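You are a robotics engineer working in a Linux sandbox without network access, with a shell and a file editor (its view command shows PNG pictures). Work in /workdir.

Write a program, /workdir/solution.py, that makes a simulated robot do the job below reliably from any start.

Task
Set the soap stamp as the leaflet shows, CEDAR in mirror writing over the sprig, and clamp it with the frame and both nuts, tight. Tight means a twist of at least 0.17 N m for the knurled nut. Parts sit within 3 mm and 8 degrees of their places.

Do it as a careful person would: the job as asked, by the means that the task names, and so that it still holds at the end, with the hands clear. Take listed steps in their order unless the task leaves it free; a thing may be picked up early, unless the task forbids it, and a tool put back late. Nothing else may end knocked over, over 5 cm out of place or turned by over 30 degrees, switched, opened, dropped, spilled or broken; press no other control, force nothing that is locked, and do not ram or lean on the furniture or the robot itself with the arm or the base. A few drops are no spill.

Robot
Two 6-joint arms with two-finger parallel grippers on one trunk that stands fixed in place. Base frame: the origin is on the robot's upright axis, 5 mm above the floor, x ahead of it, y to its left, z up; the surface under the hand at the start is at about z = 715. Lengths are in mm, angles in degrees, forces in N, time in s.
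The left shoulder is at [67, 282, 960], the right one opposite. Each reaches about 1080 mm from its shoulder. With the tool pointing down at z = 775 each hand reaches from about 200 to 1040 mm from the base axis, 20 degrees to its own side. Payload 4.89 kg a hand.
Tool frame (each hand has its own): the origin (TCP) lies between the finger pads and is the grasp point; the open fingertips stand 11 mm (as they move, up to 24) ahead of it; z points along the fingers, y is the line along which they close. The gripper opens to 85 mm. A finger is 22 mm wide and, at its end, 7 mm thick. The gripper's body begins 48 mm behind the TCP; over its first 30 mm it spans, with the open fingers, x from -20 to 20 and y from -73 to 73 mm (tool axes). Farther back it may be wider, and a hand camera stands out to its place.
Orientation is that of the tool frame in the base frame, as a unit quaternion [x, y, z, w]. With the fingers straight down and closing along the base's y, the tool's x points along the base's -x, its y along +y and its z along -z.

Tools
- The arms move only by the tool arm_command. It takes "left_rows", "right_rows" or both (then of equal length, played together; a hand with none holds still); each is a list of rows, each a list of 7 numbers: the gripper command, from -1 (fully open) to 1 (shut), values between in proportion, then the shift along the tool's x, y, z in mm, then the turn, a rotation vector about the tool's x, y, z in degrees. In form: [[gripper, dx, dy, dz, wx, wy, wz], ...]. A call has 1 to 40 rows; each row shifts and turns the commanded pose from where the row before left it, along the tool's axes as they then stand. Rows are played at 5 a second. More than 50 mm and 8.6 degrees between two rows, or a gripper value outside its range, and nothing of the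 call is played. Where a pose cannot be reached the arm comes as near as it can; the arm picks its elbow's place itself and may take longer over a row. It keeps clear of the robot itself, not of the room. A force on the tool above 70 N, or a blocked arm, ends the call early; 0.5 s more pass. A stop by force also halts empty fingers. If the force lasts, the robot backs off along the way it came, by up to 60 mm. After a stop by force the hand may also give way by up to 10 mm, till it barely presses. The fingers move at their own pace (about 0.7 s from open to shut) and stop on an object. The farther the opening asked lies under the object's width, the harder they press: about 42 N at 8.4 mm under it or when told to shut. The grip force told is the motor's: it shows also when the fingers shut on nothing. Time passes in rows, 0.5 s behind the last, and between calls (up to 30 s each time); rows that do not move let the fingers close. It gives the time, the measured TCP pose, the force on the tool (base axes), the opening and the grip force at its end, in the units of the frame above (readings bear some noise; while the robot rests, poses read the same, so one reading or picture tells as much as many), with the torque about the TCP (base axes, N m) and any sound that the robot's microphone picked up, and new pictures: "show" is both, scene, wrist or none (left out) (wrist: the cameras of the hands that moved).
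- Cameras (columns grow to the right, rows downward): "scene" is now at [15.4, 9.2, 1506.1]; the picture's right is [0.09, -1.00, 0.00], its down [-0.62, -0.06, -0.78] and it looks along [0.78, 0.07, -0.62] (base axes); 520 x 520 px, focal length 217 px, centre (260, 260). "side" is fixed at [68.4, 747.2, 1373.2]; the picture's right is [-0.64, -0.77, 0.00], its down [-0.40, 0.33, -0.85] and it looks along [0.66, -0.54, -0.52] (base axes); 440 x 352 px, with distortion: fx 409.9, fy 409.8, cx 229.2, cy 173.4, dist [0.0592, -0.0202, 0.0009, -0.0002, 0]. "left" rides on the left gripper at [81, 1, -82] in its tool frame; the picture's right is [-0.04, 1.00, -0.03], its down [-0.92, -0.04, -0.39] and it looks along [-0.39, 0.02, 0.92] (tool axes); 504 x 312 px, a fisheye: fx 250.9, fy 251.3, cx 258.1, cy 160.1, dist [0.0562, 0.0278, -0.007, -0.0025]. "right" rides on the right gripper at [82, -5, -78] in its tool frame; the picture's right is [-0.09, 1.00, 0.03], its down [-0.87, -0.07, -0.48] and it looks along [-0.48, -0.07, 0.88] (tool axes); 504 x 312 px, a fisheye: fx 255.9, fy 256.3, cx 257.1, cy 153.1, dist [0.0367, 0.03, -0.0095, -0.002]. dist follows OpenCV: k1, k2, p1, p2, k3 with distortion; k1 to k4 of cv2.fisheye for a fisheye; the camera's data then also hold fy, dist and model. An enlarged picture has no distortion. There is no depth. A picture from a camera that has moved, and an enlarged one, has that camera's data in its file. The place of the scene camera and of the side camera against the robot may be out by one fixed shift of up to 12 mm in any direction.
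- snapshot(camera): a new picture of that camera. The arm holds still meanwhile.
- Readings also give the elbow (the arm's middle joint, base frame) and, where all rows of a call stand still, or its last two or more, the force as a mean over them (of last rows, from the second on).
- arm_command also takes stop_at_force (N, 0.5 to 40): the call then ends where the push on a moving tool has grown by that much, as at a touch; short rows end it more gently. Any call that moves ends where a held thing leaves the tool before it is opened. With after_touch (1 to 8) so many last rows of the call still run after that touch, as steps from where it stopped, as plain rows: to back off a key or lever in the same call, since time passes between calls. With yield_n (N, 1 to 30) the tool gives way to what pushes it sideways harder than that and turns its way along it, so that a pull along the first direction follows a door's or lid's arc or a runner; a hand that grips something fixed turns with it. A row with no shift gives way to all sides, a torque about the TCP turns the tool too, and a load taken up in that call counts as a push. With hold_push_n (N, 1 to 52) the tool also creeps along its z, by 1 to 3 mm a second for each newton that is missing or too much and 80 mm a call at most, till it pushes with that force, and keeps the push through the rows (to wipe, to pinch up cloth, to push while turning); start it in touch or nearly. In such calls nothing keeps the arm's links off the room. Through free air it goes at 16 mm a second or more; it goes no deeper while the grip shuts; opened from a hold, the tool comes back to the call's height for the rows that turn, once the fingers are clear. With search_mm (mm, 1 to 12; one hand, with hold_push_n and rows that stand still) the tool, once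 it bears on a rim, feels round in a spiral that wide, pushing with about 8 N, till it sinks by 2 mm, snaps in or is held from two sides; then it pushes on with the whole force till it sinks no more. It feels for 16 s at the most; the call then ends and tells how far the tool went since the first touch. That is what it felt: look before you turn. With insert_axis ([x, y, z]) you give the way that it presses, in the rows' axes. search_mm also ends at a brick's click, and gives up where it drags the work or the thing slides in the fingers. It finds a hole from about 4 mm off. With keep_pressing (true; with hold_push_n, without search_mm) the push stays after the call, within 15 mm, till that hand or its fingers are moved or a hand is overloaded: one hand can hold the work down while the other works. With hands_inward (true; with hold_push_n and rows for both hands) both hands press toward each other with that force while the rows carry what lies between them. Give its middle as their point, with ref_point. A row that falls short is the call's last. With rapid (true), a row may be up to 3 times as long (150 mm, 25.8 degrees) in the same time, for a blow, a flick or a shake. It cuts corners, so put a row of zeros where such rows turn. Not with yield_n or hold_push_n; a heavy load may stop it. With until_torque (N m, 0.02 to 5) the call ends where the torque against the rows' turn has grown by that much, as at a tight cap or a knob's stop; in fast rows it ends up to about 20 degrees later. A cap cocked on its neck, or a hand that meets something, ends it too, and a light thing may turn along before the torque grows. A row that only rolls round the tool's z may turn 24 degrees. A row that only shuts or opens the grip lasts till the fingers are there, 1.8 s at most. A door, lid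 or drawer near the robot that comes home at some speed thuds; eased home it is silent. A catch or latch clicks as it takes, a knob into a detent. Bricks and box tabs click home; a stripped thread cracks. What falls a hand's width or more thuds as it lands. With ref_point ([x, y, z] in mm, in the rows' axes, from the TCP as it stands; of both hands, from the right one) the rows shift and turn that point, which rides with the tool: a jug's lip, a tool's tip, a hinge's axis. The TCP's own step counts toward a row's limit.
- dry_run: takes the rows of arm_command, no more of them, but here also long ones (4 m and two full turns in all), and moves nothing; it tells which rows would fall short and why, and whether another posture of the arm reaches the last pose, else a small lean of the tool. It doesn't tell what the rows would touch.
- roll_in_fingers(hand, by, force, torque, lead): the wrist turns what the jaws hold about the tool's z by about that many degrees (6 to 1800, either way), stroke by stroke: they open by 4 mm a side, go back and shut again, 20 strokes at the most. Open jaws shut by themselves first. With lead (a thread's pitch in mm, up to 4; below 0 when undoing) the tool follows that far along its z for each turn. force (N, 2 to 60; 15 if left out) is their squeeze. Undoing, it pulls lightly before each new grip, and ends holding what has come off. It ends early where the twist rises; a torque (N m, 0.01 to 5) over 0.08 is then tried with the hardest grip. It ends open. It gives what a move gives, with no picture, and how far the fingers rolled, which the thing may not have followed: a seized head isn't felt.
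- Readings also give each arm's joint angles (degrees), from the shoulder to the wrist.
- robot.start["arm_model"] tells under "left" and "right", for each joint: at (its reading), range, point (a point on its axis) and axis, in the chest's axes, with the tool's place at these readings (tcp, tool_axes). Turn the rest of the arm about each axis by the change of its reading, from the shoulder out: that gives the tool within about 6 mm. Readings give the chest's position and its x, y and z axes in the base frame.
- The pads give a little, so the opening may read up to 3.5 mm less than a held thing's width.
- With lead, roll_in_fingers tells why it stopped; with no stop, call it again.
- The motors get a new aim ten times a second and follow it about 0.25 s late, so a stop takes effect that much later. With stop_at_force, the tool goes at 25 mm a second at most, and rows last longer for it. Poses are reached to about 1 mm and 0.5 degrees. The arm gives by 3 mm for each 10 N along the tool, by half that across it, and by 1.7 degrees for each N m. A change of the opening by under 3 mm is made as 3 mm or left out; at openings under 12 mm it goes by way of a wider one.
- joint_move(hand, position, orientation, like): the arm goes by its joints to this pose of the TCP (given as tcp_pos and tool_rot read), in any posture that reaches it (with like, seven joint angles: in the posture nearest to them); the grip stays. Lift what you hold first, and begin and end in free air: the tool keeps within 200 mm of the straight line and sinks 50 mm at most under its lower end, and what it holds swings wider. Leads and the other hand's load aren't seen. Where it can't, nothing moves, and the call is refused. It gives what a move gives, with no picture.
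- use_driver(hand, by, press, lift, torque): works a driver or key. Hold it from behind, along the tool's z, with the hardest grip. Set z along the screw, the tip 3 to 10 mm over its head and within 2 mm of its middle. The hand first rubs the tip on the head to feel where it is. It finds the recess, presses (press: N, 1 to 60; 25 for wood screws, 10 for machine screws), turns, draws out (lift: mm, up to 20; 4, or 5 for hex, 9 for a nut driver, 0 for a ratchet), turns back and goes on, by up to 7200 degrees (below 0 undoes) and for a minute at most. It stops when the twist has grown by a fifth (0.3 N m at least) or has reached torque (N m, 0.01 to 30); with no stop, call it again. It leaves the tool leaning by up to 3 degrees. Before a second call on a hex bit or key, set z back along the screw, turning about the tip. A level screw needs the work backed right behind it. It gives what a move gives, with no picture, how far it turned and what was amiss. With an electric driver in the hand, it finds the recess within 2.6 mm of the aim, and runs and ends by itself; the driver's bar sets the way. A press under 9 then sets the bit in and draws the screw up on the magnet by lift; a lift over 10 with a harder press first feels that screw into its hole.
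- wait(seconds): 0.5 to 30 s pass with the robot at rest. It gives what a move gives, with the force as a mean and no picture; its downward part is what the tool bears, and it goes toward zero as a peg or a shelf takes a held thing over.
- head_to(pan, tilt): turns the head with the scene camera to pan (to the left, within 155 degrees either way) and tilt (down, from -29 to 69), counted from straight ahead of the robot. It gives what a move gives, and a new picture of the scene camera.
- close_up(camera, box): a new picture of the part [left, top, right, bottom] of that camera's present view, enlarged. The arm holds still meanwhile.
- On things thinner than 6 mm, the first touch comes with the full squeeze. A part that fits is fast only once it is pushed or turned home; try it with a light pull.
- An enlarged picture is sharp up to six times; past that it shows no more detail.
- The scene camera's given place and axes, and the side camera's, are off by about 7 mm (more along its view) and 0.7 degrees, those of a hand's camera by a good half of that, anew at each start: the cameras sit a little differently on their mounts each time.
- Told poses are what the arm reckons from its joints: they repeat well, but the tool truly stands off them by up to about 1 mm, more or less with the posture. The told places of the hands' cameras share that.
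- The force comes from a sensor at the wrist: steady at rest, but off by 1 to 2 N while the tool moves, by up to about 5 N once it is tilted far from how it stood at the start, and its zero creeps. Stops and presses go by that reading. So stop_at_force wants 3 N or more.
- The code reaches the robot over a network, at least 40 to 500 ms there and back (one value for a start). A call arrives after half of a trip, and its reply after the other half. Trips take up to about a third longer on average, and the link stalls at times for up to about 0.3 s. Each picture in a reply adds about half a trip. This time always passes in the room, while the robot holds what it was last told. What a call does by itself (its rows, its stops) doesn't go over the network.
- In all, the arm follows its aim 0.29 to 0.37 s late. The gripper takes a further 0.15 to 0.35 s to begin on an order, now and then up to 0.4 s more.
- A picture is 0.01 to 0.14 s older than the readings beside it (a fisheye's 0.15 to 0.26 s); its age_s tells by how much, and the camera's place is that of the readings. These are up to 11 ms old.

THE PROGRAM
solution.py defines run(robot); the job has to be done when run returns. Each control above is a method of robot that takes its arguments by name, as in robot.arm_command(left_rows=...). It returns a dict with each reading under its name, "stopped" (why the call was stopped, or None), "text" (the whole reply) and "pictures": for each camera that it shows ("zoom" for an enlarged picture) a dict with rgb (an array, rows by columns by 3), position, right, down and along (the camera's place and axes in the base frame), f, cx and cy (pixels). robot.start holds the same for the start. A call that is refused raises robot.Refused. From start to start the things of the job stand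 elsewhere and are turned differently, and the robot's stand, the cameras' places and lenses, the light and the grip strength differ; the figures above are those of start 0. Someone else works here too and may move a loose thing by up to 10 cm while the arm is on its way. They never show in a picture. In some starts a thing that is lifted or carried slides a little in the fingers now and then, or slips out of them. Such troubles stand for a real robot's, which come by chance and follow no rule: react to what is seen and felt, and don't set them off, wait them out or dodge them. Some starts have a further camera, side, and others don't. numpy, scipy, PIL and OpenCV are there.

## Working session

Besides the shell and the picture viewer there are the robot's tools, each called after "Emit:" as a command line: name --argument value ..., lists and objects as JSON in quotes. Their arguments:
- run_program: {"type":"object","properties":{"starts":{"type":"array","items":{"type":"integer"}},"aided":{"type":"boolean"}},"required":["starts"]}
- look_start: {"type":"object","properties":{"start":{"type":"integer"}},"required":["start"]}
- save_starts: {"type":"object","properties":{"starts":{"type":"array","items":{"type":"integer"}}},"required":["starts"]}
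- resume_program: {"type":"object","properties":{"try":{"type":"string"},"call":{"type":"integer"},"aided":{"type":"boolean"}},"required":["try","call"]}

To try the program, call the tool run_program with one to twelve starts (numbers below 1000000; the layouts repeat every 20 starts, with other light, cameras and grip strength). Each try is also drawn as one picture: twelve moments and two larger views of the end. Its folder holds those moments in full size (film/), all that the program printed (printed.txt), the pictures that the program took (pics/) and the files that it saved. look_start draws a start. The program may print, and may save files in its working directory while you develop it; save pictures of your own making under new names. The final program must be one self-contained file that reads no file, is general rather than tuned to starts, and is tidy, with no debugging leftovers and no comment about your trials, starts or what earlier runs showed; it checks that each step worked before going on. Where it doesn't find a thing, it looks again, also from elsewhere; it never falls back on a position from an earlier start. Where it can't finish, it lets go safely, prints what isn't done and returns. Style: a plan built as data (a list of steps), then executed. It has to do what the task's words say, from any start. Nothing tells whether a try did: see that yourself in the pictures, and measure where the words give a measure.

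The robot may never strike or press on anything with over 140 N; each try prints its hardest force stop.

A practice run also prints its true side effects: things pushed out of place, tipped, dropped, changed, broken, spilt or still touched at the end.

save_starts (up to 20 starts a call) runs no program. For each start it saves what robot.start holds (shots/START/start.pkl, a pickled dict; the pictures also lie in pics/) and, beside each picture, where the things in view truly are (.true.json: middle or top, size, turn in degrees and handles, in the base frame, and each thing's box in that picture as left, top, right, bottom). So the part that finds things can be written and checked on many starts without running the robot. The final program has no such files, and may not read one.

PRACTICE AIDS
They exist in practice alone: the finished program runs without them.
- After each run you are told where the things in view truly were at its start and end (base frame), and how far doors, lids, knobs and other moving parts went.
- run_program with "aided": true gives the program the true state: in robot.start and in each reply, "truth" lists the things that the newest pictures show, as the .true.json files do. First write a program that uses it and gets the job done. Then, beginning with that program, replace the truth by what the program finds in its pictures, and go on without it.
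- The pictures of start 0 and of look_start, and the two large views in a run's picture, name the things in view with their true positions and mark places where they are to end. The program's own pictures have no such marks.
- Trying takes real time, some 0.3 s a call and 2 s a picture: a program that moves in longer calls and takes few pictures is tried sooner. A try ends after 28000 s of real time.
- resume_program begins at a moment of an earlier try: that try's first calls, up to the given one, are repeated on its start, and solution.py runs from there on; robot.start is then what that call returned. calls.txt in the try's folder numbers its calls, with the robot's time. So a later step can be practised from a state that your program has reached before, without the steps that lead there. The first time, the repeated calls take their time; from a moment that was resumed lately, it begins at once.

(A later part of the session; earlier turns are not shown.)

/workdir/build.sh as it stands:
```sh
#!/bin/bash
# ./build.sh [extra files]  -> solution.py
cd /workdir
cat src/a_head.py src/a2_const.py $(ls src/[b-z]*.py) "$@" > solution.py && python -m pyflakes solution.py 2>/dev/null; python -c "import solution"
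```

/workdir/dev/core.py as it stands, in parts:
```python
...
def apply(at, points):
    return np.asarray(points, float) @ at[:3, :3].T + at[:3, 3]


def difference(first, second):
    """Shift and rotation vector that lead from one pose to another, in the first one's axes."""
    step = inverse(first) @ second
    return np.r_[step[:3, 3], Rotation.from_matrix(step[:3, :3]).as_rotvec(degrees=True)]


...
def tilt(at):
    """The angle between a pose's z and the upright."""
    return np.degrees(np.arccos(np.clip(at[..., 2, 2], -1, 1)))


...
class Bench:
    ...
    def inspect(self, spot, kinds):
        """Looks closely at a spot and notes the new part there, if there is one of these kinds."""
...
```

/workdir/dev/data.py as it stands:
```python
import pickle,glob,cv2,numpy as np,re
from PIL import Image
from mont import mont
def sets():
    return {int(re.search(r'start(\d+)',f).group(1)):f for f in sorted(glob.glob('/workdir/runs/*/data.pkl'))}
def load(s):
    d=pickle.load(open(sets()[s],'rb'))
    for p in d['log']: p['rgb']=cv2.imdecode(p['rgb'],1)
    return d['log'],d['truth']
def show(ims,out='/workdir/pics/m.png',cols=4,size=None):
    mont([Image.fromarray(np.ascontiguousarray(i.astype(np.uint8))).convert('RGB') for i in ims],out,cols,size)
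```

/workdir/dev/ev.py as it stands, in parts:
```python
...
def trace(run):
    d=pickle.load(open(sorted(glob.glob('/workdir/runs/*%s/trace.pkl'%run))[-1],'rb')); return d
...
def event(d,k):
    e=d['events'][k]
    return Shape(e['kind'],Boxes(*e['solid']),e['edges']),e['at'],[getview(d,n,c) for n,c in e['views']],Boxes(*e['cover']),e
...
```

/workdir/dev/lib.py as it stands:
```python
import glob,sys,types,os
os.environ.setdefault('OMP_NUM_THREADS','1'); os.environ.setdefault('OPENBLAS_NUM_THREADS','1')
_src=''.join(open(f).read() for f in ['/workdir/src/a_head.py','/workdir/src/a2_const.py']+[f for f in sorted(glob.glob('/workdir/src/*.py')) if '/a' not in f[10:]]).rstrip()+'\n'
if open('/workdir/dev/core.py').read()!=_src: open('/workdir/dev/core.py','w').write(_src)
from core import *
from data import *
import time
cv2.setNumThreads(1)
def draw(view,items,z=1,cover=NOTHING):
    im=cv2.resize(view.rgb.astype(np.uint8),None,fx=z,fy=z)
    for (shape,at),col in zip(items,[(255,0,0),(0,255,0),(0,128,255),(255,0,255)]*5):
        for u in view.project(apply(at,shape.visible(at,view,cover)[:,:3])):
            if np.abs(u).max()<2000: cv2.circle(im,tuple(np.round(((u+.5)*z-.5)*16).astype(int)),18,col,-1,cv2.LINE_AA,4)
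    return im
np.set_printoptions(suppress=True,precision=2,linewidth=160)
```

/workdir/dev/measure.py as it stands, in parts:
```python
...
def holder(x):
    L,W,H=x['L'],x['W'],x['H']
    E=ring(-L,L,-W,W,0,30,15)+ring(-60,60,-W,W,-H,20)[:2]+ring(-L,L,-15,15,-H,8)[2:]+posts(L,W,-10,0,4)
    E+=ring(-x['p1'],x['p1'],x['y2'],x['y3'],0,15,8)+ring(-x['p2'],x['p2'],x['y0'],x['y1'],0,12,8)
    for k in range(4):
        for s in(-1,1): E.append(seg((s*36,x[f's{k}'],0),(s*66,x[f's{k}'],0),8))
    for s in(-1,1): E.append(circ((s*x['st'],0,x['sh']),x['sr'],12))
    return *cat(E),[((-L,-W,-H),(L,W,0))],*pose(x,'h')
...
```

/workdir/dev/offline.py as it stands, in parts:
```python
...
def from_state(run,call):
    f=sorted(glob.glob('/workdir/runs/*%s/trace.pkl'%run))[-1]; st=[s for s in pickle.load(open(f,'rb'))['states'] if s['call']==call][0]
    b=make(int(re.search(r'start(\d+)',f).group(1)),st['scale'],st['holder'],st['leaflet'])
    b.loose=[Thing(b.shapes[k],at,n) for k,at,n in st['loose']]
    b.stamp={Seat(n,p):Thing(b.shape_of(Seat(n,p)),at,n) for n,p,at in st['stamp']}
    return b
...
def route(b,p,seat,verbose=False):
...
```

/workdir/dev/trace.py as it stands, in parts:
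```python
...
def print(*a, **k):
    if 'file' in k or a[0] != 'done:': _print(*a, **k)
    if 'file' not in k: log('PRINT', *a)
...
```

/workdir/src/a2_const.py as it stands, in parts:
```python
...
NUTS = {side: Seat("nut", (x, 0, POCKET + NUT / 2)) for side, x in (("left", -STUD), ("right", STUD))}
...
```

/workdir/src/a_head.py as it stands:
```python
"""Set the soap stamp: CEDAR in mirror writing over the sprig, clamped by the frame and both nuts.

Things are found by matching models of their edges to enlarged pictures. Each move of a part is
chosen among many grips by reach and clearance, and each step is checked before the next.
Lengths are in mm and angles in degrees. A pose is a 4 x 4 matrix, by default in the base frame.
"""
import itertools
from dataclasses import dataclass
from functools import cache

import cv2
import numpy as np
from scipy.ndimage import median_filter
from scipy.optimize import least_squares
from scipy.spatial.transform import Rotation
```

```bash
cd /workdir && sed -n 455,630p runs/034_start314/trace.txt | grep -v "read_sign\|fit anchor" | cut -c1-150
```

```text
 548 1502   fit straddle nut 0.96 moved [-0.05 -0.03 -0.   -0.   -0.    0.  ] at [271.51  -8.01 -14.83] ev139
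 549 1504     move set_fingers r at [271.52  -7.49  47.91] err [0. 0. 0.] F [-0.1  0.3  1.1] gap 37.6 
 550 1505     move straddle r at [271.52  -7.39  29.71] err [ 0.01  0.63 -0.29] F [0.5 1.3 1.4] gap 37.6 
 551 1507     move straddle r at [271.4   -7.88   8.01] err [-0.12  0.13  0.01] F [0.5 1.  1.2] gap 37.6 
 552 1514     move set_fingers r at [271.4   -7.88   8.11] err [0. 0. 0.] F [0.6 1.  1.3] gap 22.1 
 553 1517     move take r at [271.52  -7.91   9.87] err [ 0.15  0.07 -0.3 ] F [0.2 1.  0.2] gap 22.1 
 555 1527     move set_fingers r at [-7.65 13.26 64.41] err [0. 0. 0.] F [-0.6  0.5  1.2] gap 84.8 
 555 1527 PRINT screw the left nut tight: TEST DROP (-8, 13, 0) call 555
 555 1527 recover 
 559 1534   locate follow_holder holder 0.87 [-0.53 -1.    0.    0.    0.   -0.08] ev140
 559 1534   locate seen_in frame 0.91 [ 0.14 -0.25  3.75  0.58  0.38 -0.03] ev143
 559 1535   locate seen_in nut 0.12 [-69.88   3.5   20.55   0.4    0.09  -0.  ] ev144
 559 1535   locate seen_in nut 0.07 [70.09 -1.29 15.01  0.08  0.35 -0.  ] ev145
 559 1535   check_stamp -> [('C', [1.7, -0.6, 0.0]), ('sprig', [0.9, -0.9, 0.0]), ('frame', [0.1, -0.3, -0.1])] (8s)
 559 1535 overviews False
 564 1542 inspect (array([ 212.29, -216.55,  -17.67]), ['nut'])
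 570 1556   locate inspect nut 0.96 [ 221.9  -203.38  -26.13   -0.64    0.77  126.99] ev146
 570 1556   inspect -> ('nut', 'nut', 0) (13s)
 570 1556 inspect (array([ 76.56, 157.2 , -17.67]), ['nut'])
 576 1571   locate inspect nut 0.34 [102.27 166.43  -7.21  18.16  -3.65  15.64] ev147
 576 1571   inspect -> None (15s)
 576 1571 inspect (array([19.16, 66.06, -5.67]), ['nut'])
 582 1585   locate inspect nut 0.94 [ 21.6   86.38 -14.89  -0.69   0.    26.83] ev148
 582 1585   inspect -> ('nut', 'nut', 0) (14s)
 582 1589   choose_move -> ('nut', 'right', 'grip', array([  -0.  ,   -0.  ,  -22.83,   -0.  ,   -0.  , -180.  ]), 'merit 0.84 open +14', 'pick', arra
 582 1589 take 
 584 1596   fit straddle nut 0.96 moved [-0.23 -0.08 -0.   -0.   -0.    0.  ] at [ 21.48  86.58 -14.89] ev149
 585 1598     move set_fingers r at [21.75 86.1  47.41] err [0. 0. 0.] F [-0.1  1.3  1.3] gap 37.6 
 586 1599     move straddle r at [21.57 86.42 29.51] err [ 0.09 -0.17 -0.43] F [0.  1.2 2. ] gap 37.6 
 587 1602     move straddle r at [21.57 86.42  7.31] err [ 0.09 -0.17 -0.63] F [0.3 1.3 2.1] gap 37.6 
 588 1606     move set_fingers r at [21.57 86.42  7.51] err [0. 0. 0.] F [0.2 1.6 2. ] gap 22.1 
 589 1609     move take r at [21.47 86.68  9.81] err [-0.04 -0.01 -0.3 ] F [0.1 1.1 0.4] gap 22.1 
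 590 1612 PRINT screw the left nut tight: the nut slipped out of the fingers
 590 1612 recover 
 590 1612 let_go 
 591 1613     move set_fingers r at [12.54 31.84 64.61] err [0. 0. 0.] F [0.2 0.6 1.4] gap 14.1 
 592 1615     move let_go r at [12.73 31.73 94.81] err [ 0.09 -0.13  0.2 ] F [0.1 1.1 1. ] gap 14.1 
 594 1619     move set_fingers r at [  6.84 -17.11 119.51] err [0. 0. 0.] F [-0.1  1.3  1.4] gap 85.3 
 597 1624   locate follow_holder holder 0.87 [-0.61 -0.96  0.    0.    0.   -0.1 ] ev150
 597 1624   locate seen_in frame 0.92 [ 0.16 -0.21  3.65  0.64  0.38 -0.02] ev153
 597 1625   locate seen_in nut 0.12 [-69.95   3.51  20.32   0.34   0.09  -0.  ] ev154
 597 1625   locate seen_in nut 0.08 [69.97 -0.26 13.57  0.01  0.31 -0.  ] ev155
 597 1625   check_stamp -> [('C', [1.7, -0.6, 0.0]), ('sprig', [0.9, -0.9, 0.0]), ('frame', [0.2, -0.2, -0.2])] (10s)
 597 1625 overviews False
 602 1632 inspect (array([ 212.29, -216.55,  -17.67]), ['nut'])
 608 1644   locate inspect nut 0.94 [ 221.9  -203.38  -26.29   -0.97    0.54   96.95] ev156
 608 1644   inspect -> ('nut', 'nut', 0) (12s)
 608 1644 inspect (array([ 76.56, 157.2 , -17.67]), ['nut'])
 614 1658   locate inspect nut 0.28 [101.09 167.13  -9.97  19.43   4.85  45.78] ev157
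 614 1658   inspect -> None (14s)
 614 1658 inspect (array([ 27.39, 182.77, -17.67]), ['nut'])
 620 1670   locate inspect nut 0.28 [ 15.02 192.23  -2.93  31.29 -12.97 -32.82] ev158
 620 1670   inspect -> None (13s)
 620 1670 inspect (array([277.71,   3.14,   3.33]), ['nut'])
 626 1684   locate inspect nut 0.29 [287.39  22.92   1.78  66.79  66.96  70.72] ev159
 626 1684   inspect -> None (13s)
 626 1684 inspect (array([-88.67, 194.57, -17.67]), ['nut'])
 633 1700   locate inspect nut 0.23 [-84.44 217.77 -21.22  31.2   -6.84 -32.06] ev160
 633 1700   inspect -> None (16s)
 633 1700 inspect (array([479.81, 198.5 , -17.67]), ['nut'])
 640 1715   locate inspect nut 0.31 [503.13 211.43 -22.18  19.42  25.26 104.26] ev161
 640 1715   inspect -> None (15s)
 640 1715 inspect (array([212.52, -69.96,  -0.67]), ['nut'])
 646 1728   locate inspect nut 0.28 [213.23 -53.96 -21.02  20.12  -2.71   5.97] ev162
 646 1728   inspect -> None (13s)
 646 1728 inspect (array([-293.93,   18.58,   -2.67]), ['nut'])
 653 1744   locate inspect nut 0.33 [-295.93   43.1   -17.05   19.89   -0.11 -100.24] ev163
 653 1744   inspect -> None (16s)
 653 1744 overviews True
 674 1781 inspect (array([24.53, 42.91, 11.33]), ['nut'])
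 680 1794   locate inspect nut 0.42 [ 6.39 12.52 25.79 18.8  12.14 65.88] ev164
 680 1794   inspect -> None (13s)
 680 1794 inspect (array([303.75, 178.6 , -17.67]), ['nut'])
 686 1808   locate inspect nut 0.43 [ 327.79  173.99   -8.65   11.96 -105.66 -131.83] ev165
 686 1813   locate inspect nut 0.58 [ 328.39  177.17  -12.46  -11.51  -87.36 -116.87] ev166
 686 1813   inspect -> None (19s)
 686 1813 inspect (array([395.47, -29.54,  -7.67]), ['nut'])
 692 1829   locate inspect nut 0.20 [395.43 -34.18 -12.82  68.51  68.05  69.75] ev167
 692 1829   inspect -> None (16s)
 692 1829 inspect (array([-397.38,  -75.91,   -8.67]), ['nut'])
 699 1845   locate inspect nut 0.19 [-387.92 -102.27  -12.17   73.79   73.53   66.47] ev168
 699 1845   inspect -> None (16s)
 699 1845 inspect (array([-397.38,  -16.28,   -8.67]), ['nut'])
 705 1858   locate inspect nut 0.16 [-387.67    9.56  -13.04   71.7    74.09   68.76] ev169
 705 1858   inspect -> None (13s)
 705 1858 inspect (array([297.99,  33.4 ,  -5.67]), ['nut'])
 712 1874   locate inspect nut 0.32 [288.23  28.25 -19.97  68.2   67.52  69.67] ev170
 712 1874   inspect -> None (16s)
 712 1874 inspect (array([395.47, -64.83,  -7.67]), ['nut'])
 718 1887   locate inspect nut 0.20 [395.59 -82.36 -13.6   69.34  67.5   68.65] ev171
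 718 1887   inspect -> None (13s)
 718 1890   choose_move -> ('nut', 'right', 'grip', array([  -0.  ,   -0.  ,  -22.83,   -0.  ,   -0.  , -160.  ]), 'merit 0.84 open +14', 'pick', arra
 718 1890 take 
 720 1896   fit straddle nut 0.98 moved [-0.09 -0.01 -0.   -0.   -0.    0.  ] at [ 221.87 -203.3   -26.29] ev172
 721 1898     move set_fingers r at [ 223.22 -204.25   36.81] err [0. 0. 0.] F [0.5 0.8 2. ] gap 37.6 
 722 1900     move straddle r at [ 222.08 -203.19   18.81] err [0.21 0.11 0.27] F [0.  0.9 1.2] gap 37.6 
 723 1902     move straddle r at [ 222.25 -203.8    -2.89] err [ 0.38 -0.5   0.57] F [0.3 1.3 1.5] gap 37.6 
 724 1905     move set_fingers r at [ 222.25 -203.8    -2.89] err [0. 0. 0.] F [0.3 1.2 1.5] gap 23.5 
 725 1907     move take r at [ 222.11 -203.05   -1.29] err [-0.14  0.11  0.  ] F [1.1 1.6 0.9] gap 23.5 
 727 1916     move set_fingers r at [19.87 -2.93 65.71] err [0. 0. 0.] F [0.6 1.  1.5] gap 85.3 
 727 1916 PRINT screw the left nut tight: TEST DROP (20, -3, 0) call 727
 727 1916 recover 
 731 1923   locate follow_holder holder 0.81 [-0.49 -0.92  0.    0.    0.   -0.1 ] ev173
 731 1923   locate seen_in frame 0.87 [ 0.17 -0.26  3.71  0.59  0.35 -0.05] ev176
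 731 1923   locate seen_in nut 0.12 [-70.08   3.79  19.99   0.36   0.08  -0.  ] ev177
 731 1924   locate seen_in nut 0.07 [69.75  0.42 12.47 -0.06  0.66 -0.  ] ev178
 731 1924   check_stamp -> [('C', [1.9, -0.2, 0.0]), ('sprig', [0.9, -1.1, 0.0]), ('frame', [0.2, -0.3, -0.1])] (8s)
 731 1924 overviews False
 736 1930 inspect (array([ 76.56, 157.2 , -17.67]), ['nut'])
 742 1943   locate inspect nut 0.33 [102.06 166.35  -6.9   17.58  -2.81  15.8 ] ev179
 742 1943   inspect -> None (13s)
 742 1943 inspect (array([ 27.39, 180.8 , -17.67]), ['nut'])
 748 1956   locate inspect nut 0.28 [ 15.34 192.24  -2.8   30.59 -17.51 -24.22] ev180
 748 1956   inspect -> None (14s)
 748 1956 inspect (array([277.71,   3.14,   3.33]), ['nut'])
 754 1971   locate inspect nut 0.27 [287.51  22.66   1.81  67.27  67.18  70.77] ev181
 754 1971   inspect -> None (14s)
 754 1971 inspect (array([-86.7 , 194.57, -17.67]), ['nut'])
 761 1987   locate inspect nut 0.29 [ -80.93  216.6   -22.56   41.39  -87.   -104.31] ev182
 761 1987   inspect -> None (17s)
 761 1987 inspect (array([479.81, 198.5 , -17.67]), ['nut'])
 768 2004   locate inspect nut 0.32 [503.53 209.55 -21.78  17.76  28.29 123.48] ev183
 768 2004   inspect -> None (17s)
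 768 2004 inspect (array([212.52, -69.96,  -0.67]), ['nut'])
 774 2018   locate inspect nut 0.29 [217.63 -54.74 -17.55  16.71  17.15 153.62] ev184
 774 2018   inspect -> None (13s)
 774 2018 inspect (array([-292.  ,   18.58,   -2.67]), ['nut'])
 781 2034   locate inspect nut 0.34 [-296.02   43.03  -16.95   18.41   -3.17  -81.18] ev185
 781 2034   inspect -> None (16s)
 781 2034 overviews True
 802 2072 inspect (array([24.45, 42.85, 11.33]), ['nut'])
 808 2086   locate inspect nut 0.42 [ 6.06 12.44 25.78 19.09 13.34 66.03] ev186
 808 2086   inspect -> None (14s)
 808 2086 inspect (array([303.77, 178.6 , -17.67]), ['nut'])
 814 2101   locate inspect nut 0.37 [ 321.71  171.77  -10.41   20.68 -107.37 -122.39] ev187
 814 2101   inspect -> None (15s)
 814 2101 inspect (array([397.21, -29.65,  -8.67]), ['nut'])
 820 2114   locate inspect nut 0.18 [395.61   2.69 -13.75  69.72  67.55  68.25] ev188
 820 2114   inspect -> None (14s)
 820 2115 inspect (array([-397.29,  -16.24,   -8.67]), ['nut'])
 827 2130   locate inspect nut 0.16 [-387.51   12.79  -13.33   70.45   74.03   69.95] ev189
 827 2130   inspect -> None (16s)
 827 2130 inspect (array([-397.29,  -75.88,   -8.67]), ['nut'])
 833 2143   locate inspect nut 0.20 [-378.33 -101.73  -24.91    0.83   -6.5    86.64] ev190
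 833 2143   inspect -> None (13s)
 833 2143 inspect (array([298.03,  57.39,  -5.67]), ['nut'])
 840 2159   locate inspect nut 0.37 [286.93  26.18 -19.67  72.07  71.51  67.37] ev191
 840 2159   inspect -> None (16s)
 840 2159 inspect (array([395.5 , -64.83,  -7.67]), ['nut'])
 846 2173   locate inspect nut 0.18 [384.04 -51.91 -14.12  72.15  73.78  68.14] ev192
 846 2173   inspect -> None (14s)
 846 2173 PRINT screw the left nut tight: the nut is not found
```

```bash
cd /workdir && ./build.sh && cd dev && sed -n '1441,1490p' ../runs/034_start314/trace.txt | grep -v "read_sign\|fit anchor\|inspect ->" | cut -c1-130; python ev.py 034_start314 164 174 175 cols=3 size=420
```

```text
2365 6127 PRINT done: screw the left nut tight
2365 6127 overviews False
2370 6134 inspect (array([ 76.56, 157.2 , -17.67]), ['nut'])
2376 6148   locate inspect nut 0.34 [102.24 166.46  -7.16  18.28  -3.07  15.71] ev460
2376 6148 inspect (array([ 27.39, 180.8 , -17.67]), ['nut'])
2382 6162   locate inspect nut 0.32 [ 27.57 192.14   0.93  38.17 -14.44 -41.21] ev461
2382 6162 inspect (array([277.71,   3.14,   3.33]), ['nut'])
2388 6176   locate inspect nut 0.29 [287.42  22.75   1.97  66.5   66.36  71.33] ev462
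2388 6176 inspect (array([-86.7 , 196.54, -17.67]), ['nut'])
2395 6194   locate inspect nut 0.27 [ -80.68  216.63  -22.43   41.15  -87.5  -104.47] ev463
2395 6194 inspect (array([479.81, 198.5 , -17.67]), ['nut'])
2402 6212   locate inspect nut 0.32 [503.43 209.82 -21.85  15.7   28.62 114.65] ev464
2402 6212 inspect (array([212.52, -69.96,  -0.67]), ['nut'])
2408 6226   locate inspect nut 0.26 [217.44 -55.56 -16.88  32.85 -16.36 -60.27] ev465
2408 6226 inspect (array([-293.93,   18.58,   -2.67]), ['nut'])
2415 6244   locate inspect nut 0.34 [-295.76   43.14  -16.94   19.24   -2.41  -80.99] ev466
2415 6244 overviews True
2436 6283 inspect (array([303.76, 178.61, -17.67]), ['nut'])
2442 6297   locate inspect nut 0.32 [ 318.08  178.94   -9.58   26.31 -115.27 -111.12] ev467
2442 6297 inspect (array([397.18, -27.75,  -8.67]), ['nut'])
2448 6311   locate inspect nut 0.19 [395.38 -34.33 -13.26  68.89  68.16  69.36] ev468
2448 6311 inspect (array([351.17,  27.73,  -5.67]), ['nut'])
2454 6324   locate inspect nut 0.10 [376.92  48.58 -22.21  19.81  10.81  65.65] ev469
2454 6324 inspect (array([395.47, -64.79,  -7.67]), ['nut'])
2460 6338   locate inspect nut 0.20 [395.38 -43.79 -13.08  69.16  67.84  68.97] ev470
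2460 6339 inspect (array([-397.35,  -18.18,   -8.67]), ['nut'])
2467 6356   locate inspect nut 0.17 [-387.64   11.34  -13.2    70.58   74.36   69.96] ev471
2467 6356 inspect (array([-397.35,  -75.94,   -8.67]), ['nut'])
2473 6370   locate inspect nut 0.21 [-378.5  -101.77  -24.27   -3.02   -4.73   86.67] ev472
2473 6370 inspect (array([298.  ,  55.57,  -5.67]), ['nut'])
2480 6386   locate inspect nut 0.36 [287.42  26.18 -19.92  70.23  71.48  68.92] ev473
2480 6386 PRINT screw the right nut tight: the nut is not found
2480 6386 recover 
2484 6397   locate follow_holder holder 0.80 [-0.66 -0.7   0.   -0.    0.   -0.24] ev474
```

View /workdir/pics/m.png

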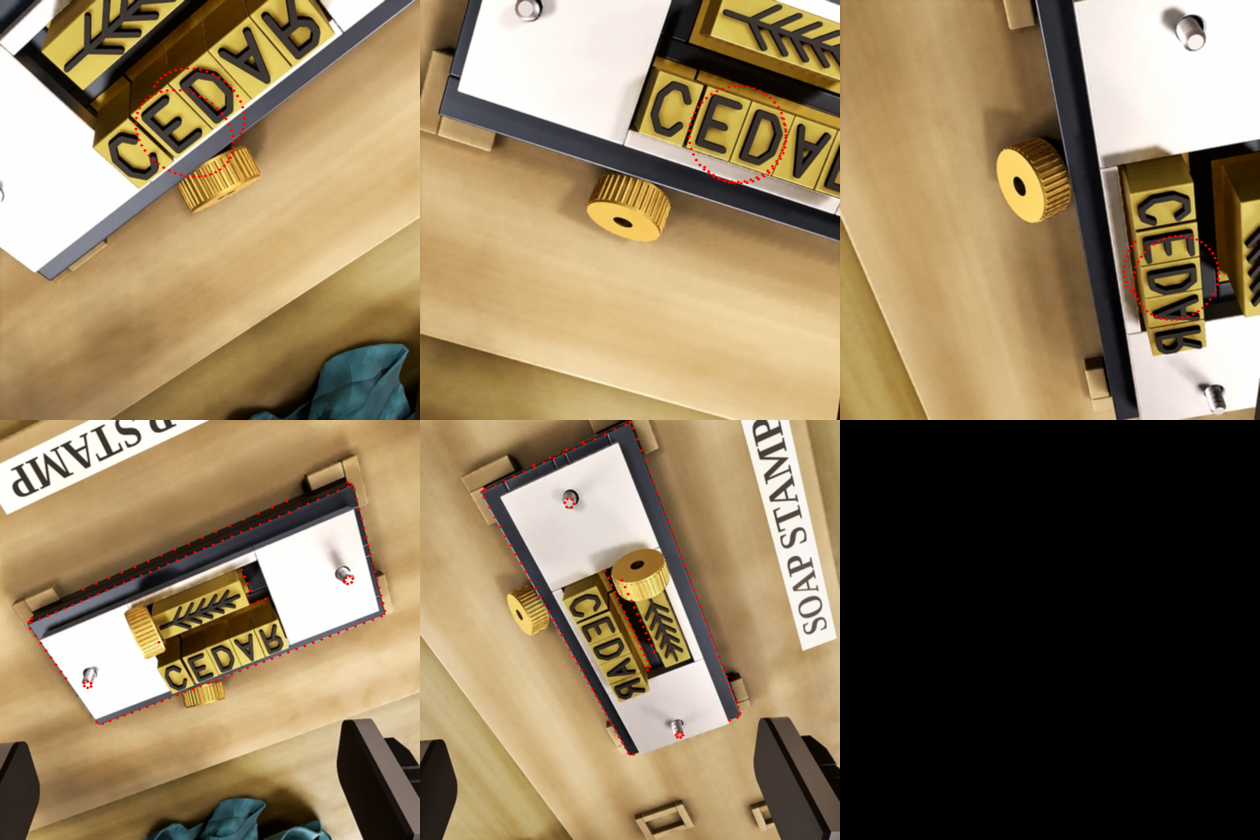

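```bash
cd /workdir && cat src/c_shapes.py | sed -n 95,199p; cat src/g_grasp.py
```

```text
    def scaled(self, scale):
        poses = self.solid.poses.copy()
        poses[:, :3, 3] *= scale
        return Shape(self.kind, Boxes(poses, self.solid.halves * scale), self.edges * [scale, scale, scale, 1, 1, 1],
                     tuple(faces.scaled(scale) for faces in self.faces))

    def visible(self, at, view, cover=NOTHING):
        blockers = self.solid + cover.moved(inverse(at))
        return self.edges[~blockers.hides(self.points, apply(inverse(at), view.eye))]


def block_shape(kind, foot, body):
    relief = box(body[0] - 2, body[1] - 2, (FACE, RELIEF))
    shank = cage(*body, (-8, FACE), 2)
    sole = cage(*foot, (-16, -8), 2)
    flush = (np.abs(sole[:, :2]) <= body).all(1) & (sole[:, 2] == -8)
    middle, half = shift(z=(FACE - 8) / 2), (FACE + 8) / 2
    faces = (Faces(middle, (*body, half)), Faces(middle @ turn(z=90), (*body[::-1], half)),
             Faces(turn(x=90), (body[0] - 2.5, RELIEF, body[1] - 2.5)))
    return Shape(kind, box(*body, (-9, FACE)) + box(*foot, (-16, -8)) + relief,
                 np.vstack([shank[shank[:, 2] > -8], sole[~flush]]), faces)


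def nut_shape():
    solid = sum((box(12.1, 3.25, 5.5).moved(turn(z=angle)) for angle in range(0, 180, 30)), NOTHING)
    rims = [circle((0, 0, z), radius, count) for z in (-5.3, 5.3) for radius, count in ((12.65, 48), (3.25, 16))]
    faces = tuple(Faces(turn(z=angle), (2, 12.5, 5.5)) for angle in range(0, 180, 20))
    return Shape("nut", solid, np.vstack(rims), (*faces, Faces(turn(x=90), (9, 5.5, 9))))


def frame_shape():
    solid = sum((box((side * 34.5, side * 85), 29, 4) + box(85, (side * 23.7, side * 29), 4)
                 for side in (-1, 1)), NOTHING)
    holes = [circle((side * STUD, 0, z), 3.75, 10) for side in (-1, 1) for z in (-3.96, 3.96)]
    faces = (Faces(turn(), (85, 29, 4)), *(Faces(shift(x=x) @ turn(x=90), (25, 4, 29)) for x in (-60, 60)))
    return Shape("frame", solid, np.vstack([cage(85, 29, 3.96, 5), cage(34.5, 23.7, 3.96, 5), *holes]), faces)


def holder_shape():
    """The holder's origin is the middle of its top; x runs along the row of letters."""
    top, wall = (0, 0), (BOARD, 0)
    solid = box(90, 37.8, (BOARD, -POCKET)) + box(90, (-5, 1), wall)
    edges = [cage(90, 37.8, top, 5), cage(33.7, (1, 26), top, 4), cage(25.7, (-26, -5), top, 4)]
    for side in (-1, 1):
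        edges += [line((side * 36, y, 0), (side * 88, y, 0), 8) for y in (-26, -5, 1, 26)]
        edges += [line((side * 90, y, 0), (side * 90, y, -10), 4) for y in (-37.8, 37.8)]
        edges += [line((-65, side * 37.8, BOARD), (65, side * 37.8, BOARD), 8),
                  line((side * 90, -18, BOARD), (side * 90, 18, BOARD), 8),
                  circle((side * STUD, 0, STUD_TOP), 2, 6)]
        solid += (box(90, (side * 26, side * 37.8), wall) + box((side * 33.7, side * 90), (0, 27), wall)
                  + box((side * 25.7, side * 90), (-27, 0), wall)
                  + box(2.5, 2.5, (0, STUD_TOP)).moved(shift(x=side * STUD)))
    return Shape("holder", solid, np.vstack(edges))


def board_shape():
    """The board with its nests, rails and corner blocks, from the holder's origin."""
    nests = [(x, y, 14, 19.5) for x, y in ((-310, 45), (-245, 45), (-180, 45), (-280, -40), (-210, -40))]
    parts = [(410, 120, (TABLE, BOARD))]
    parts += [((x - w, x + w), (y - d, y + d), (BOARD, BOARD + 5))
              for x, y, w, d in nests + [(210, -55, 32.5, 17.5)]]
    parts += [((x - 4.5, x + 4.5), (10, 80), (BOARD, BOARD + 12)) for x in (195, 295)]
    corners = [((x * 66, x * 98), (y * 20, y * 46), (BOARD, BOARD + 8)) for x in (-1, 1) for y in (-1, 1)]
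    return Shape("board", sum((box(*part) for part in parts + corners), NOTHING),
                 np.vstack([cage(x, y, (z[1], z[1]), 8) for x, y, z in parts]))


def leaflet_shape():
    """The leaflet, which leans back; its origin is on the table, at the middle of its lower edge."""
    lean = turn(x=61)
    edges = cage(211, (2, 303), (0, 0), 8)
    return Shape("leaflet", box(211, (0, 303), (-10, 0)).moved(lean) + box(210, (1, 190), (0, 3)),
                 np.c_[apply(lean, edges[:, :3]), apply(lean, edges[:, 3:])])


HOLDER, LEAFLET = holder_shape(), leaflet_shape()
KIT = ((block_shape("letter", (6.5, 12), (6.5, 9)), 5), (block_shape("sprig", (25, 10), (23, 7)), 1),
       (nut_shape(), 2), (frame_shape(), 1))


@dataclass(eq=False)
class Thing:
    """A shape at a pose. A block has no name until its sign is read."""
    shape: Shape
    at: np.ndarray
    name: str = None

    @property
    def place(self):
        return self.at[:3, 3]

    @property
    def points(self):
        return apply(self.at, self.shape.points)

    @property
    def solid(self):
        return self.shape.solid.moved(self.at)

    def moved(self, at):
        return Thing(self.shape, at @ self.at, self.name)


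def solid_of(things):
    return sum((thing.solid for thing in things), NOTHING)


# ---------------------------------------------------------------- choosing a grip

LEANS = (0, 2, 5, 10, 16, 24, 32, 40, 50, 58, 66, 78, 90, 102, 114, 124, 135, 146, 160, 180)
SETTING_LEANS, SCREWING_LEANS = LEANS[:7], LEANS[:3]
SKEWS = (0, 5, 10, 16)
FULL_HOLD = {"letter": 170, "sprig": 170, "nut": 30, "frame": 140}      # square mm under a pad
RELEASE, DRAG = 8.0, 30.0


@dataclass(eq=False)
class Grip:
    """The tool's pose in a part's frame, the width held and how good a hold that is."""
    tool: np.ndarray
    width: float
    merit: float


@dataclass
class Move:
    arm: Arm
    grip: Grip
    opening: float
    goal: np.ndarray


def equivalents(shape, at):
    """The poses in which a part looks as it does in this one."""
    step = {"nut": 20, "frame": 180}.get(shape.kind, 360)
    sides = (turn(), turn(x=180)) if step < 360 else (turn(),)
    return [at @ turn(z=angle) @ side for angle in range(0, 360, step) for side in sides]


def hand_axes(flip, lean, skew):
    """The tool's axes on a pair of faces. It leans about the closing line; a skew tips that line for more reach."""
    return turn(z=flip) @ turn(y=lean) @ DOWN @ turn(x=skew)


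@cache
def grips(shape, faces, flip, lean, skew):
    """The grips on a pair of faces that hold enough of them and touch the part nowhere else."""
    axes, (half, spacing, height) = hand_axes(flip, lean, skew), faces.halves
    both = [grid([0, y, 0], (half - 0.25, 0, height - 0.25), 0.5) for y in (-spacing, spacing)]
    across, _, along = apply(inverse(axes), both).T
    hand = hand_spheres(2 * spacing + 0.6 + (2 * height + 6) * np.radians(abs(skew)))
    hand = np.vstack([hand + [x, 0, 2, 0] for x in (-2, 2)])
    sides = range(-60, 61, 10) if shape.kind == "frame" else range(-14, 15, 2)
    if shape.kind == "nut" and abs(lean) in SCREWING_LEANS:
        sides = [0]
    found = []
    for side in sides:
        covered = np.where(np.abs(across - side) < 11, along, 1e3)
        for depth in covered.min() + np.r_[2:9:0.75, 10:24:1.5]:
            hold = min(0.25 * np.sum(covered < min(depth, 100), 0).min() / FULL_HOLD[shape.kind], 1)
            tool = faces.at @ axes @ shift(side, 0, depth - fingertip(2 * spacing))
            if hold > 0.25 and shape.solid.moved(inverse(tool)).clearance(hand) > 0:
                found.append(Grip(tool, 2 * spacing, 1.2 * hold - 0.02 * abs(side) - (hold < 0.33)))
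    return found


def backed(tool, distance):
    """The tool drawn back upward, square to the line along which the fingers close."""
    return shift(*distance * unit(UP - tool[:3, 1] * tool[2, 1])) @ tool


def room(arm, tool, gaps, solid):
    """The least clearance of the hand at the tool pose with each gap, and on its way there with the last."""
    least = np.inf
    for distance, gap in [(0, gap) for gap in gaps] + [(12, gaps[-1]), (30, gaps[-1])]:
        least = min(least, solid.clearance(arm.spheres(backed(tool, distance), gap)))
        if least < 0:
            break
    return least


def tightness(clearance):
    return 0.6 / min(clearance, 6) - 0.1 if clearance > 0.5 else np.inf


def ways_to_move(arm, part, goals, slants):
    """All (merit, arm, grip, goal) by which the arm reaches the part and a goal, obstacles aside."""
    for faces, slant in itertools.product(part.shape.faces, slants):
        axes = faces.at @ hand_axes(*slant)
        ends = goals[tilt(goals @ axes) > 114]
        if len(ends) and tilt(part.at @ axes) > 114 and (held := grips(part.shape, faces, *slant)):
            tools = np.array([grip.tool for grip in held])
            strains = arm.strain(part.at @ tools)[:, None] + arm.strain(ends @ tools[:, None])
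            for grip, strain in zip(held, strains):
                yield from ((grip.merit - strain[end], arm, grip, ends[end]) for end in np.argsort(strain)[:4]
                            if np.isfinite(strain[end]))


def choose_move(bench, part, goals, leans, skew=0):
    """The best way to take a part and put it at one of the goals, or None."""
    solid = bench.obstacles(without=part)
    here, there = solid.near(part.place, 260), solid.near(goals[0][:3, 3], 260)

    @cache
    def approach(arm, grip):
        found = []
        for spare in (2, 4, 7):
            opening = grip.width + 2 * spare
            found.append((min(spare, room(arm, part.at @ grip.tool, (grip.width, opening), here)), opening))
            if found[-1][0] < 0.5:
                break
        return max(found)

    best, score = None, -np.inf
    slants = list(itertools.product((0, 180), {*leans, *np.negative(leans)}, {skew, -skew}))
    ways = [way for arm in bench.arms for way in ways_to_move(arm, part, np.array(goals), slants)]
    for merit, arm, grip, goal in sorted(ways, key=lambda way: -way[0]):
        if merit <= score:
            break
        clearance, opening = approach(arm, grip)
        merit -= tightness(clearance) + sum(length(difference(miss, part.at @ grip.tool)) < 9 for miss in bench.misses)
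        if merit > score:
            merit -= tightness(room(arm, goal @ grip.tool, (grip.width, grip.width + RELEASE), there))
        if merit > score:
            best, score = Move(arm, grip, opening, goal), merit
    return best


def choose_drag(bench, part):
    """An arm, a tool pose with the shut fingertips on top of a part, and a shift that takes the part into the open."""
    solid, points = bench.obstacles(without=part).near(part.place, 300), part.points
    top = np.r_[points[points[:, 2] > points[:, 2].max() - 4, :2].mean(0), points[:, 2].max()]
    halo = part.place + (points - part.place) * [2.5, 2.5, 1]

    def freedom(pull):
        swept = [solid.distance(points + 3 * UP + share * pull).min() for share in (0.1, 0.3, 0.6, 1)]
        return np.minimum(swept, 2).sum() + np.minimum(solid.distance(halo + 3 * UP + pull), 2).mean() - pull[0] / 900

    pull = max((DRAG * turn(z=bearing)[:3, 0] for bearing in range(0, 360, 15)), key=freedom)

    def cost(way):
        arm, tool = way
        return max(arm.strain(at) + tightness(room(arm, at, (0,), solid)) for at in (tool, shift(*pull) @ tool))

    ways = [(arm, shift(*top) @ turn(y=-lean) @ turn(z=roll) @ DOWN @ shift(x=side, z=-fingertip(0)))
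            for arm in bench.arms for lean in (0, 10, 20) for roll in range(0, 360, 20) for side in (0, 8)]
    if np.isinf(cost(best := min(ways, key=cost))):
        raise Mishap(f"the fingers do not get at the {part.shape.kind}")
    return *best, pull
```

```bash
cd /workdir && cat dev/lib.py dev/edit.py dev/resume.py; sed -n 1,40p dev/offline.py
```

```text
import glob,sys,types,os
os.environ.setdefault('OMP_NUM_THREADS','1'); os.environ.setdefault('OPENBLAS_NUM_THREADS','1')
_src=''.join(open(f).read() for f in ['/workdir/src/a_head.py','/workdir/src/a2_const.py']+[f for f in sorted(glob.glob('/workdir/src/*.py')) if '/a' not in f[10:]]).rstrip()+'\n'
if open('/workdir/dev/core.py').read()!=_src: open('/workdir/dev/core.py','w').write(_src)
from core import *
from data import *
import time
cv2.setNumThreads(1)
def draw(view,items,z=1,cover=NOTHING):
    im=cv2.resize(view.rgb.astype(np.uint8),None,fx=z,fy=z)
    for (shape,at),col in zip(items,[(255,0,0),(0,255,0),(0,128,255),(255,0,255)]*5):
        for u in view.project(apply(at,shape.visible(at,view,cover)[:,:3])):
            if np.abs(u).max()<2000: cv2.circle(im,tuple(np.round(((u+.5)*z-.5)*16).astype(int)),18,col,-1,cv2.LINE_AA,4)
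    return im
np.set_printoptions(suppress=True,precision=2,linewidth=160)
def sub(f,pairs):
    f='/workdir/'+f
    s=open(f).read()
    for a,b in pairs:
        if isinstance(a,tuple):
            i=s.index(a[0]); j=s.index(a[1],i) if a[1] else len(s); s=s[:i]+b+s[j:]
        else:
            assert a in s,(f,a); s=s.replace(a,b)
    open(f,'w').write(s)

import json
_MODEL = json.loads('{"left": {"at": [-1.09, 15.36, 0.01, 89.75, 105.16, 89.98, -1.13], "range": [[-170.0, 170.0], [-95.0, 112.0], [0.0, 0.0], [2.0, 164.0], [-66.0, 273.0], [-170.0, 170.0], [-175.0, 175.0]], "point": [[60.0, 420.0, 0.0], [62.6, 282.0, 0.0], [62.6, 282.0, 0.0], [172.7, 415.1, 409.8], [551.1, 422.4, 307.6], [553.5, 295.4, 307.6], [653.6, 297.3, 207.7]], "axis": [[0.0, 0.0, -1.0], [-0.0191, 0.9998, 0.0], [0.0, 0.0, 0.0], [-0.0191, 0.9998, 0.0], [0.0191, -0.9998, 0.0], [0.9998, 0.0191, 0.0008], [-0.0008, 0.0003, 1.0]], "slides": [false, false, false, false, false, false, false], "tcp": [653.7, 297.2, 65.6], "tool_axes": [[-1.0, 0.0006, -0.0008], [0.0006, 1.0, -0.0003], [0.0008, -0.0003, -1.0]]}, "right": {"at": [10.53, 2.31, 0.0, 101.62, 103.93, 89.99, 10.5], "range": [[-170.0, 170.0], [-95.0, 112.0], [0.0, 0.0], [2.0, 164.0], [-66.0, 273.0], [-170.0, 170.0], [-175.0, 175.0]], "point": [[60.0, -420.0, 0.0], [34.8, -284.3, 0.0], [34.8, -284.3, 0.0], [75.6, -410.0, 424.7], [449.7, -340.5, 330.3], [426.5, -215.6, 330.3], [524.8, -197.3, 230.2]], "axis": [[0.0, 0.0, 1.0], [-0.1827, 0.9832, 0.0], [0.0, 0.0, 0.0], [-0.1827, 0.9832, 0.0], [0.1827, -0.9832, 0.0], [-0.9832, -0.1827, 0.0001], [-0.0002, 0.0001, -1.0]], "slides": [false, false, false, false, false, false, false], "tcp": [524.7, -197.3, 88.2], "tool_axes": [[-1.0, -0.0005, 0.0002], [-0.0005, 1.0, 0.0001], [-0.0002, 0.0001, -1.0]]}}')
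_run2 = run
_measure = Bench.measure
def _m(b):
    _measure(b); b.check_stamp(b.nearest_arm(b.holder.place))
Bench.measure = _m
class _Resumed:
    def __init__(self, r):
        self._r = r
        self.start = dict(r.arm_command(left_rows=[[-1, 0, 0, 0, 0, 0, 0]] * 5, right_rows=[[-1, 0, 0, 0, 0, 0, 0]] * 5), arm_model=_MODEL)
        self.start['pictures'] = {c: r.snapshot(camera=c)['pictures'][c] for c in ('left', 'right', 'scene')}
    def __getattr__(self, n): return getattr(self._r, n)
def run(robot): _run2(_Resumed(robot))
from lib import *
import json
class Fake:
    class Refused(Exception): pass
    def __init__(s,n): s.start=pickle.load(open('/workdir/shots/%d/start.pkl'%(n%20),'rb'))
def make(n,scale,holder,leaflet):
    b=Bench(Fake(n)); b.scale=scale; b.holder=Thing(HOLDER.scaled(scale),holder)
    b.shapes={s.kind:s.scaled(scale) for s,_ in KIT}
    b.board=Thing(board_shape().scaled(scale),holder); b.table=holder@shift(z=TABLE*scale)
    b.leaflet=Thing(LEAFLET,leaflet); return b
def from_events(run):
    f=sorted(glob.glob('/workdir/runs/*%s/trace.pkl'%run))[-1]; d=pickle.load(open(f,'rb')); ev=d['events']
    a=[e for e in ev if e['who']=='anchor'][0]; s=a['edges'][:,0].max()/90
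    b=make(int(re.search(r'start(\d+)',f).group(1)),s,a['start'],[e for e in ev if e['kind']=='leaflet'][-1]['at'])
    for e in ev:
        if e['who'] in('take','straddle'): break
        if e['who']=='inspect' and e['share']>=0.64:
            t=Thing(b.shapes[e['kind']],e['at'],e['kind']); t.at=settled(t)
            b.loose=[p for p in b.loose if length(p.place-t.place)>8]+[t]
    return b
def from_state(run,call):
    f=sorted(glob.glob('/workdir/runs/*%s/trace.pkl'%run))[-1]; st=[s for s in pickle.load(open(f,'rb'))['states'] if s['call']==call][0]
    b=make(int(re.search(r'start(\d+)',f).group(1)),st['scale'],st['holder'],st['leaflet'])
    b.loose=[Thing(b.shapes[k],at,n) for k,at,n in st['loose']]
    b.stamp={Seat(n,p):Thing(b.shape_of(Seat(n,p)),at,n) for n,p,at in st['stamp']}
    return b
SEATS=[*ROW,SPRIG,FRAME,*NUTS.values()]
def fill(b,seat): b.stamp={s:Thing(b.shape_of(s),b.pose_of(s),s.name) for s in SEATS[:SEATS.index(seat)]}
def tell(m,p): return '%s %s m%.2f sp %d/%d'%(m.arm.side[0],difference(DOWN,m.grip.tool).round(),m.grip.merit,m.arm.posture(p.at@m.grip.tool)[1],m.arm.posture(m.goal@m.grip.tool)[1])
def route(b,p,seat,verbose=False):
    leans={'letter':LEANS[:7],'sprig':LEANS[:7],'frame':LEANS[:7],'nut':LEANS[:3]}[p.shape.kind]; out=[]; keep=p.at
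    for _ in range(5):
        m=(tilt(p.at)<45 or p.shape.kind in('nut','frame')) and choose_move(b,p,equivalents(p.shape,b.pose_of(seat)),leans)
        if m: out.append('SET'+verbose*(' '+tell(m,p))); break
        spot=free_spot(b,p)
        for skew,(i,att) in itertools.product(SKEWS,enumerate(stages(p))):
            m=choose_move(b,p,resting(p.shape,spot+.8*skew*UP,att),LEANS,skew)
            if m: break
        if not m: out.append('NONE'); break
        out.append('st%d/sk%d'%(i,skew)+verbose*(' '+tell(m,p))); p.at=shift(z=-.8*skew)@m.goal; p.at=settled(p)
```

```bash
cd /workdir/dev && cat > t1.py <<'E'
from offline import *
from ev import trace,event
d=trace('034_start314'); b=from_state('034_start314',718); b.loose=[]
def test(evs,spots,kinds):
    views=[v for k in evs for v in event(d,k)[2]]
    for s in spots:
        it=itertools.cycle(views); b.look=lambda *a,**k: next(it); b.loose=[]
        import core; out=[]; lo=core.locate
        def L(*a,**k):
            r=lo(*a,**k); out.append('%s %.2f %s t%.0f'%(r[0].shape.kind,r[1],difference(b.holder.at,r[0].at)[:3].round(),tilt(r[0].at))); return r
        core.locate=L; t=time.time()
        p=b.inspect(apply(b.holder.at,s),kinds); core.locate=lo
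        print(s,out,bool(p),'%.0fs'%(time.time()-t))
        if p: print('   ',route(b,p,NUTS['left'],True))
test([164],[(0,56,-6),(0,14,16)],['nut'])
test([164],[(0,56,-6),(0,14,16)],['letter','sprig'])
test([174,175],[(0,0,16),(55,0,16),(0,-14,16),(-55,0,16),(0,-56,-6),(112,0,-6)],['nut'])
E
python t1.py
```

```text
(0, 56, -6) ['nut 0.80 [23. 47. -8.] t55'] True 1s
    ['st0/sk0 r [  -8.   -0.  -23.  -62.   -0. -169.] m0.74 sp 62/454', 'SET r [  -0.   -0.  -22.   -0.   -0. -180.] m0.93 sp 319/137']
(0, 14, 16) ['nut 0.53 [18. -1. 12.] t90', 'nut 0.52 [ 9. 12. 30.] t112'] False 6s
(0, 56, -6) ['sprig 0.59 [ -7.  27. -11.] t5', 'sprig 0.58 [ 15.  27. -11.] t5'] False 14s
(0, 14, 16) ['letter 0.56 [ 6. 14. 34.] t19', 'letter 0.59 [ 8. 12. 28.] t164'] False 14s
(0, 0, 16) ['nut 0.47 [13.  8. 35.] t27', 'nut 0.59 [-5.  8. 31.] t124'] False 5s
(55, 0, 16) ['nut 0.46 [ 31. -16.   5.] t102', 'nut 0.78 [ 28. -16.  18.] t103'] True 5s
    ['st0/sk0 r [-17.   6. -17.  12.  65. -18.] m0.75 sp 292/298', 'SET r [  -0.   -0.  -22.   -0.   -0. -120.] m0.93 sp 319/137']
(0, -14, 16) ['nut 0.49 [-21.  -3.  13.] t85', 'nut 0.56 [-5. 11. 26.] t123'] False 5s
(-55, 0, 16) ['nut 0.35 [-74.  14.   6.] t80'] False 0s
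(0, -56, -6) ['nut 0.52 [ 22. -32.  -9.] t90', 'nut 0.79 [ 23. -29.  -7.] t73'] False 5s
(112, 0, -6) ['nut 0.29 [ 90.  29. -10.] t85'] False 0s
```

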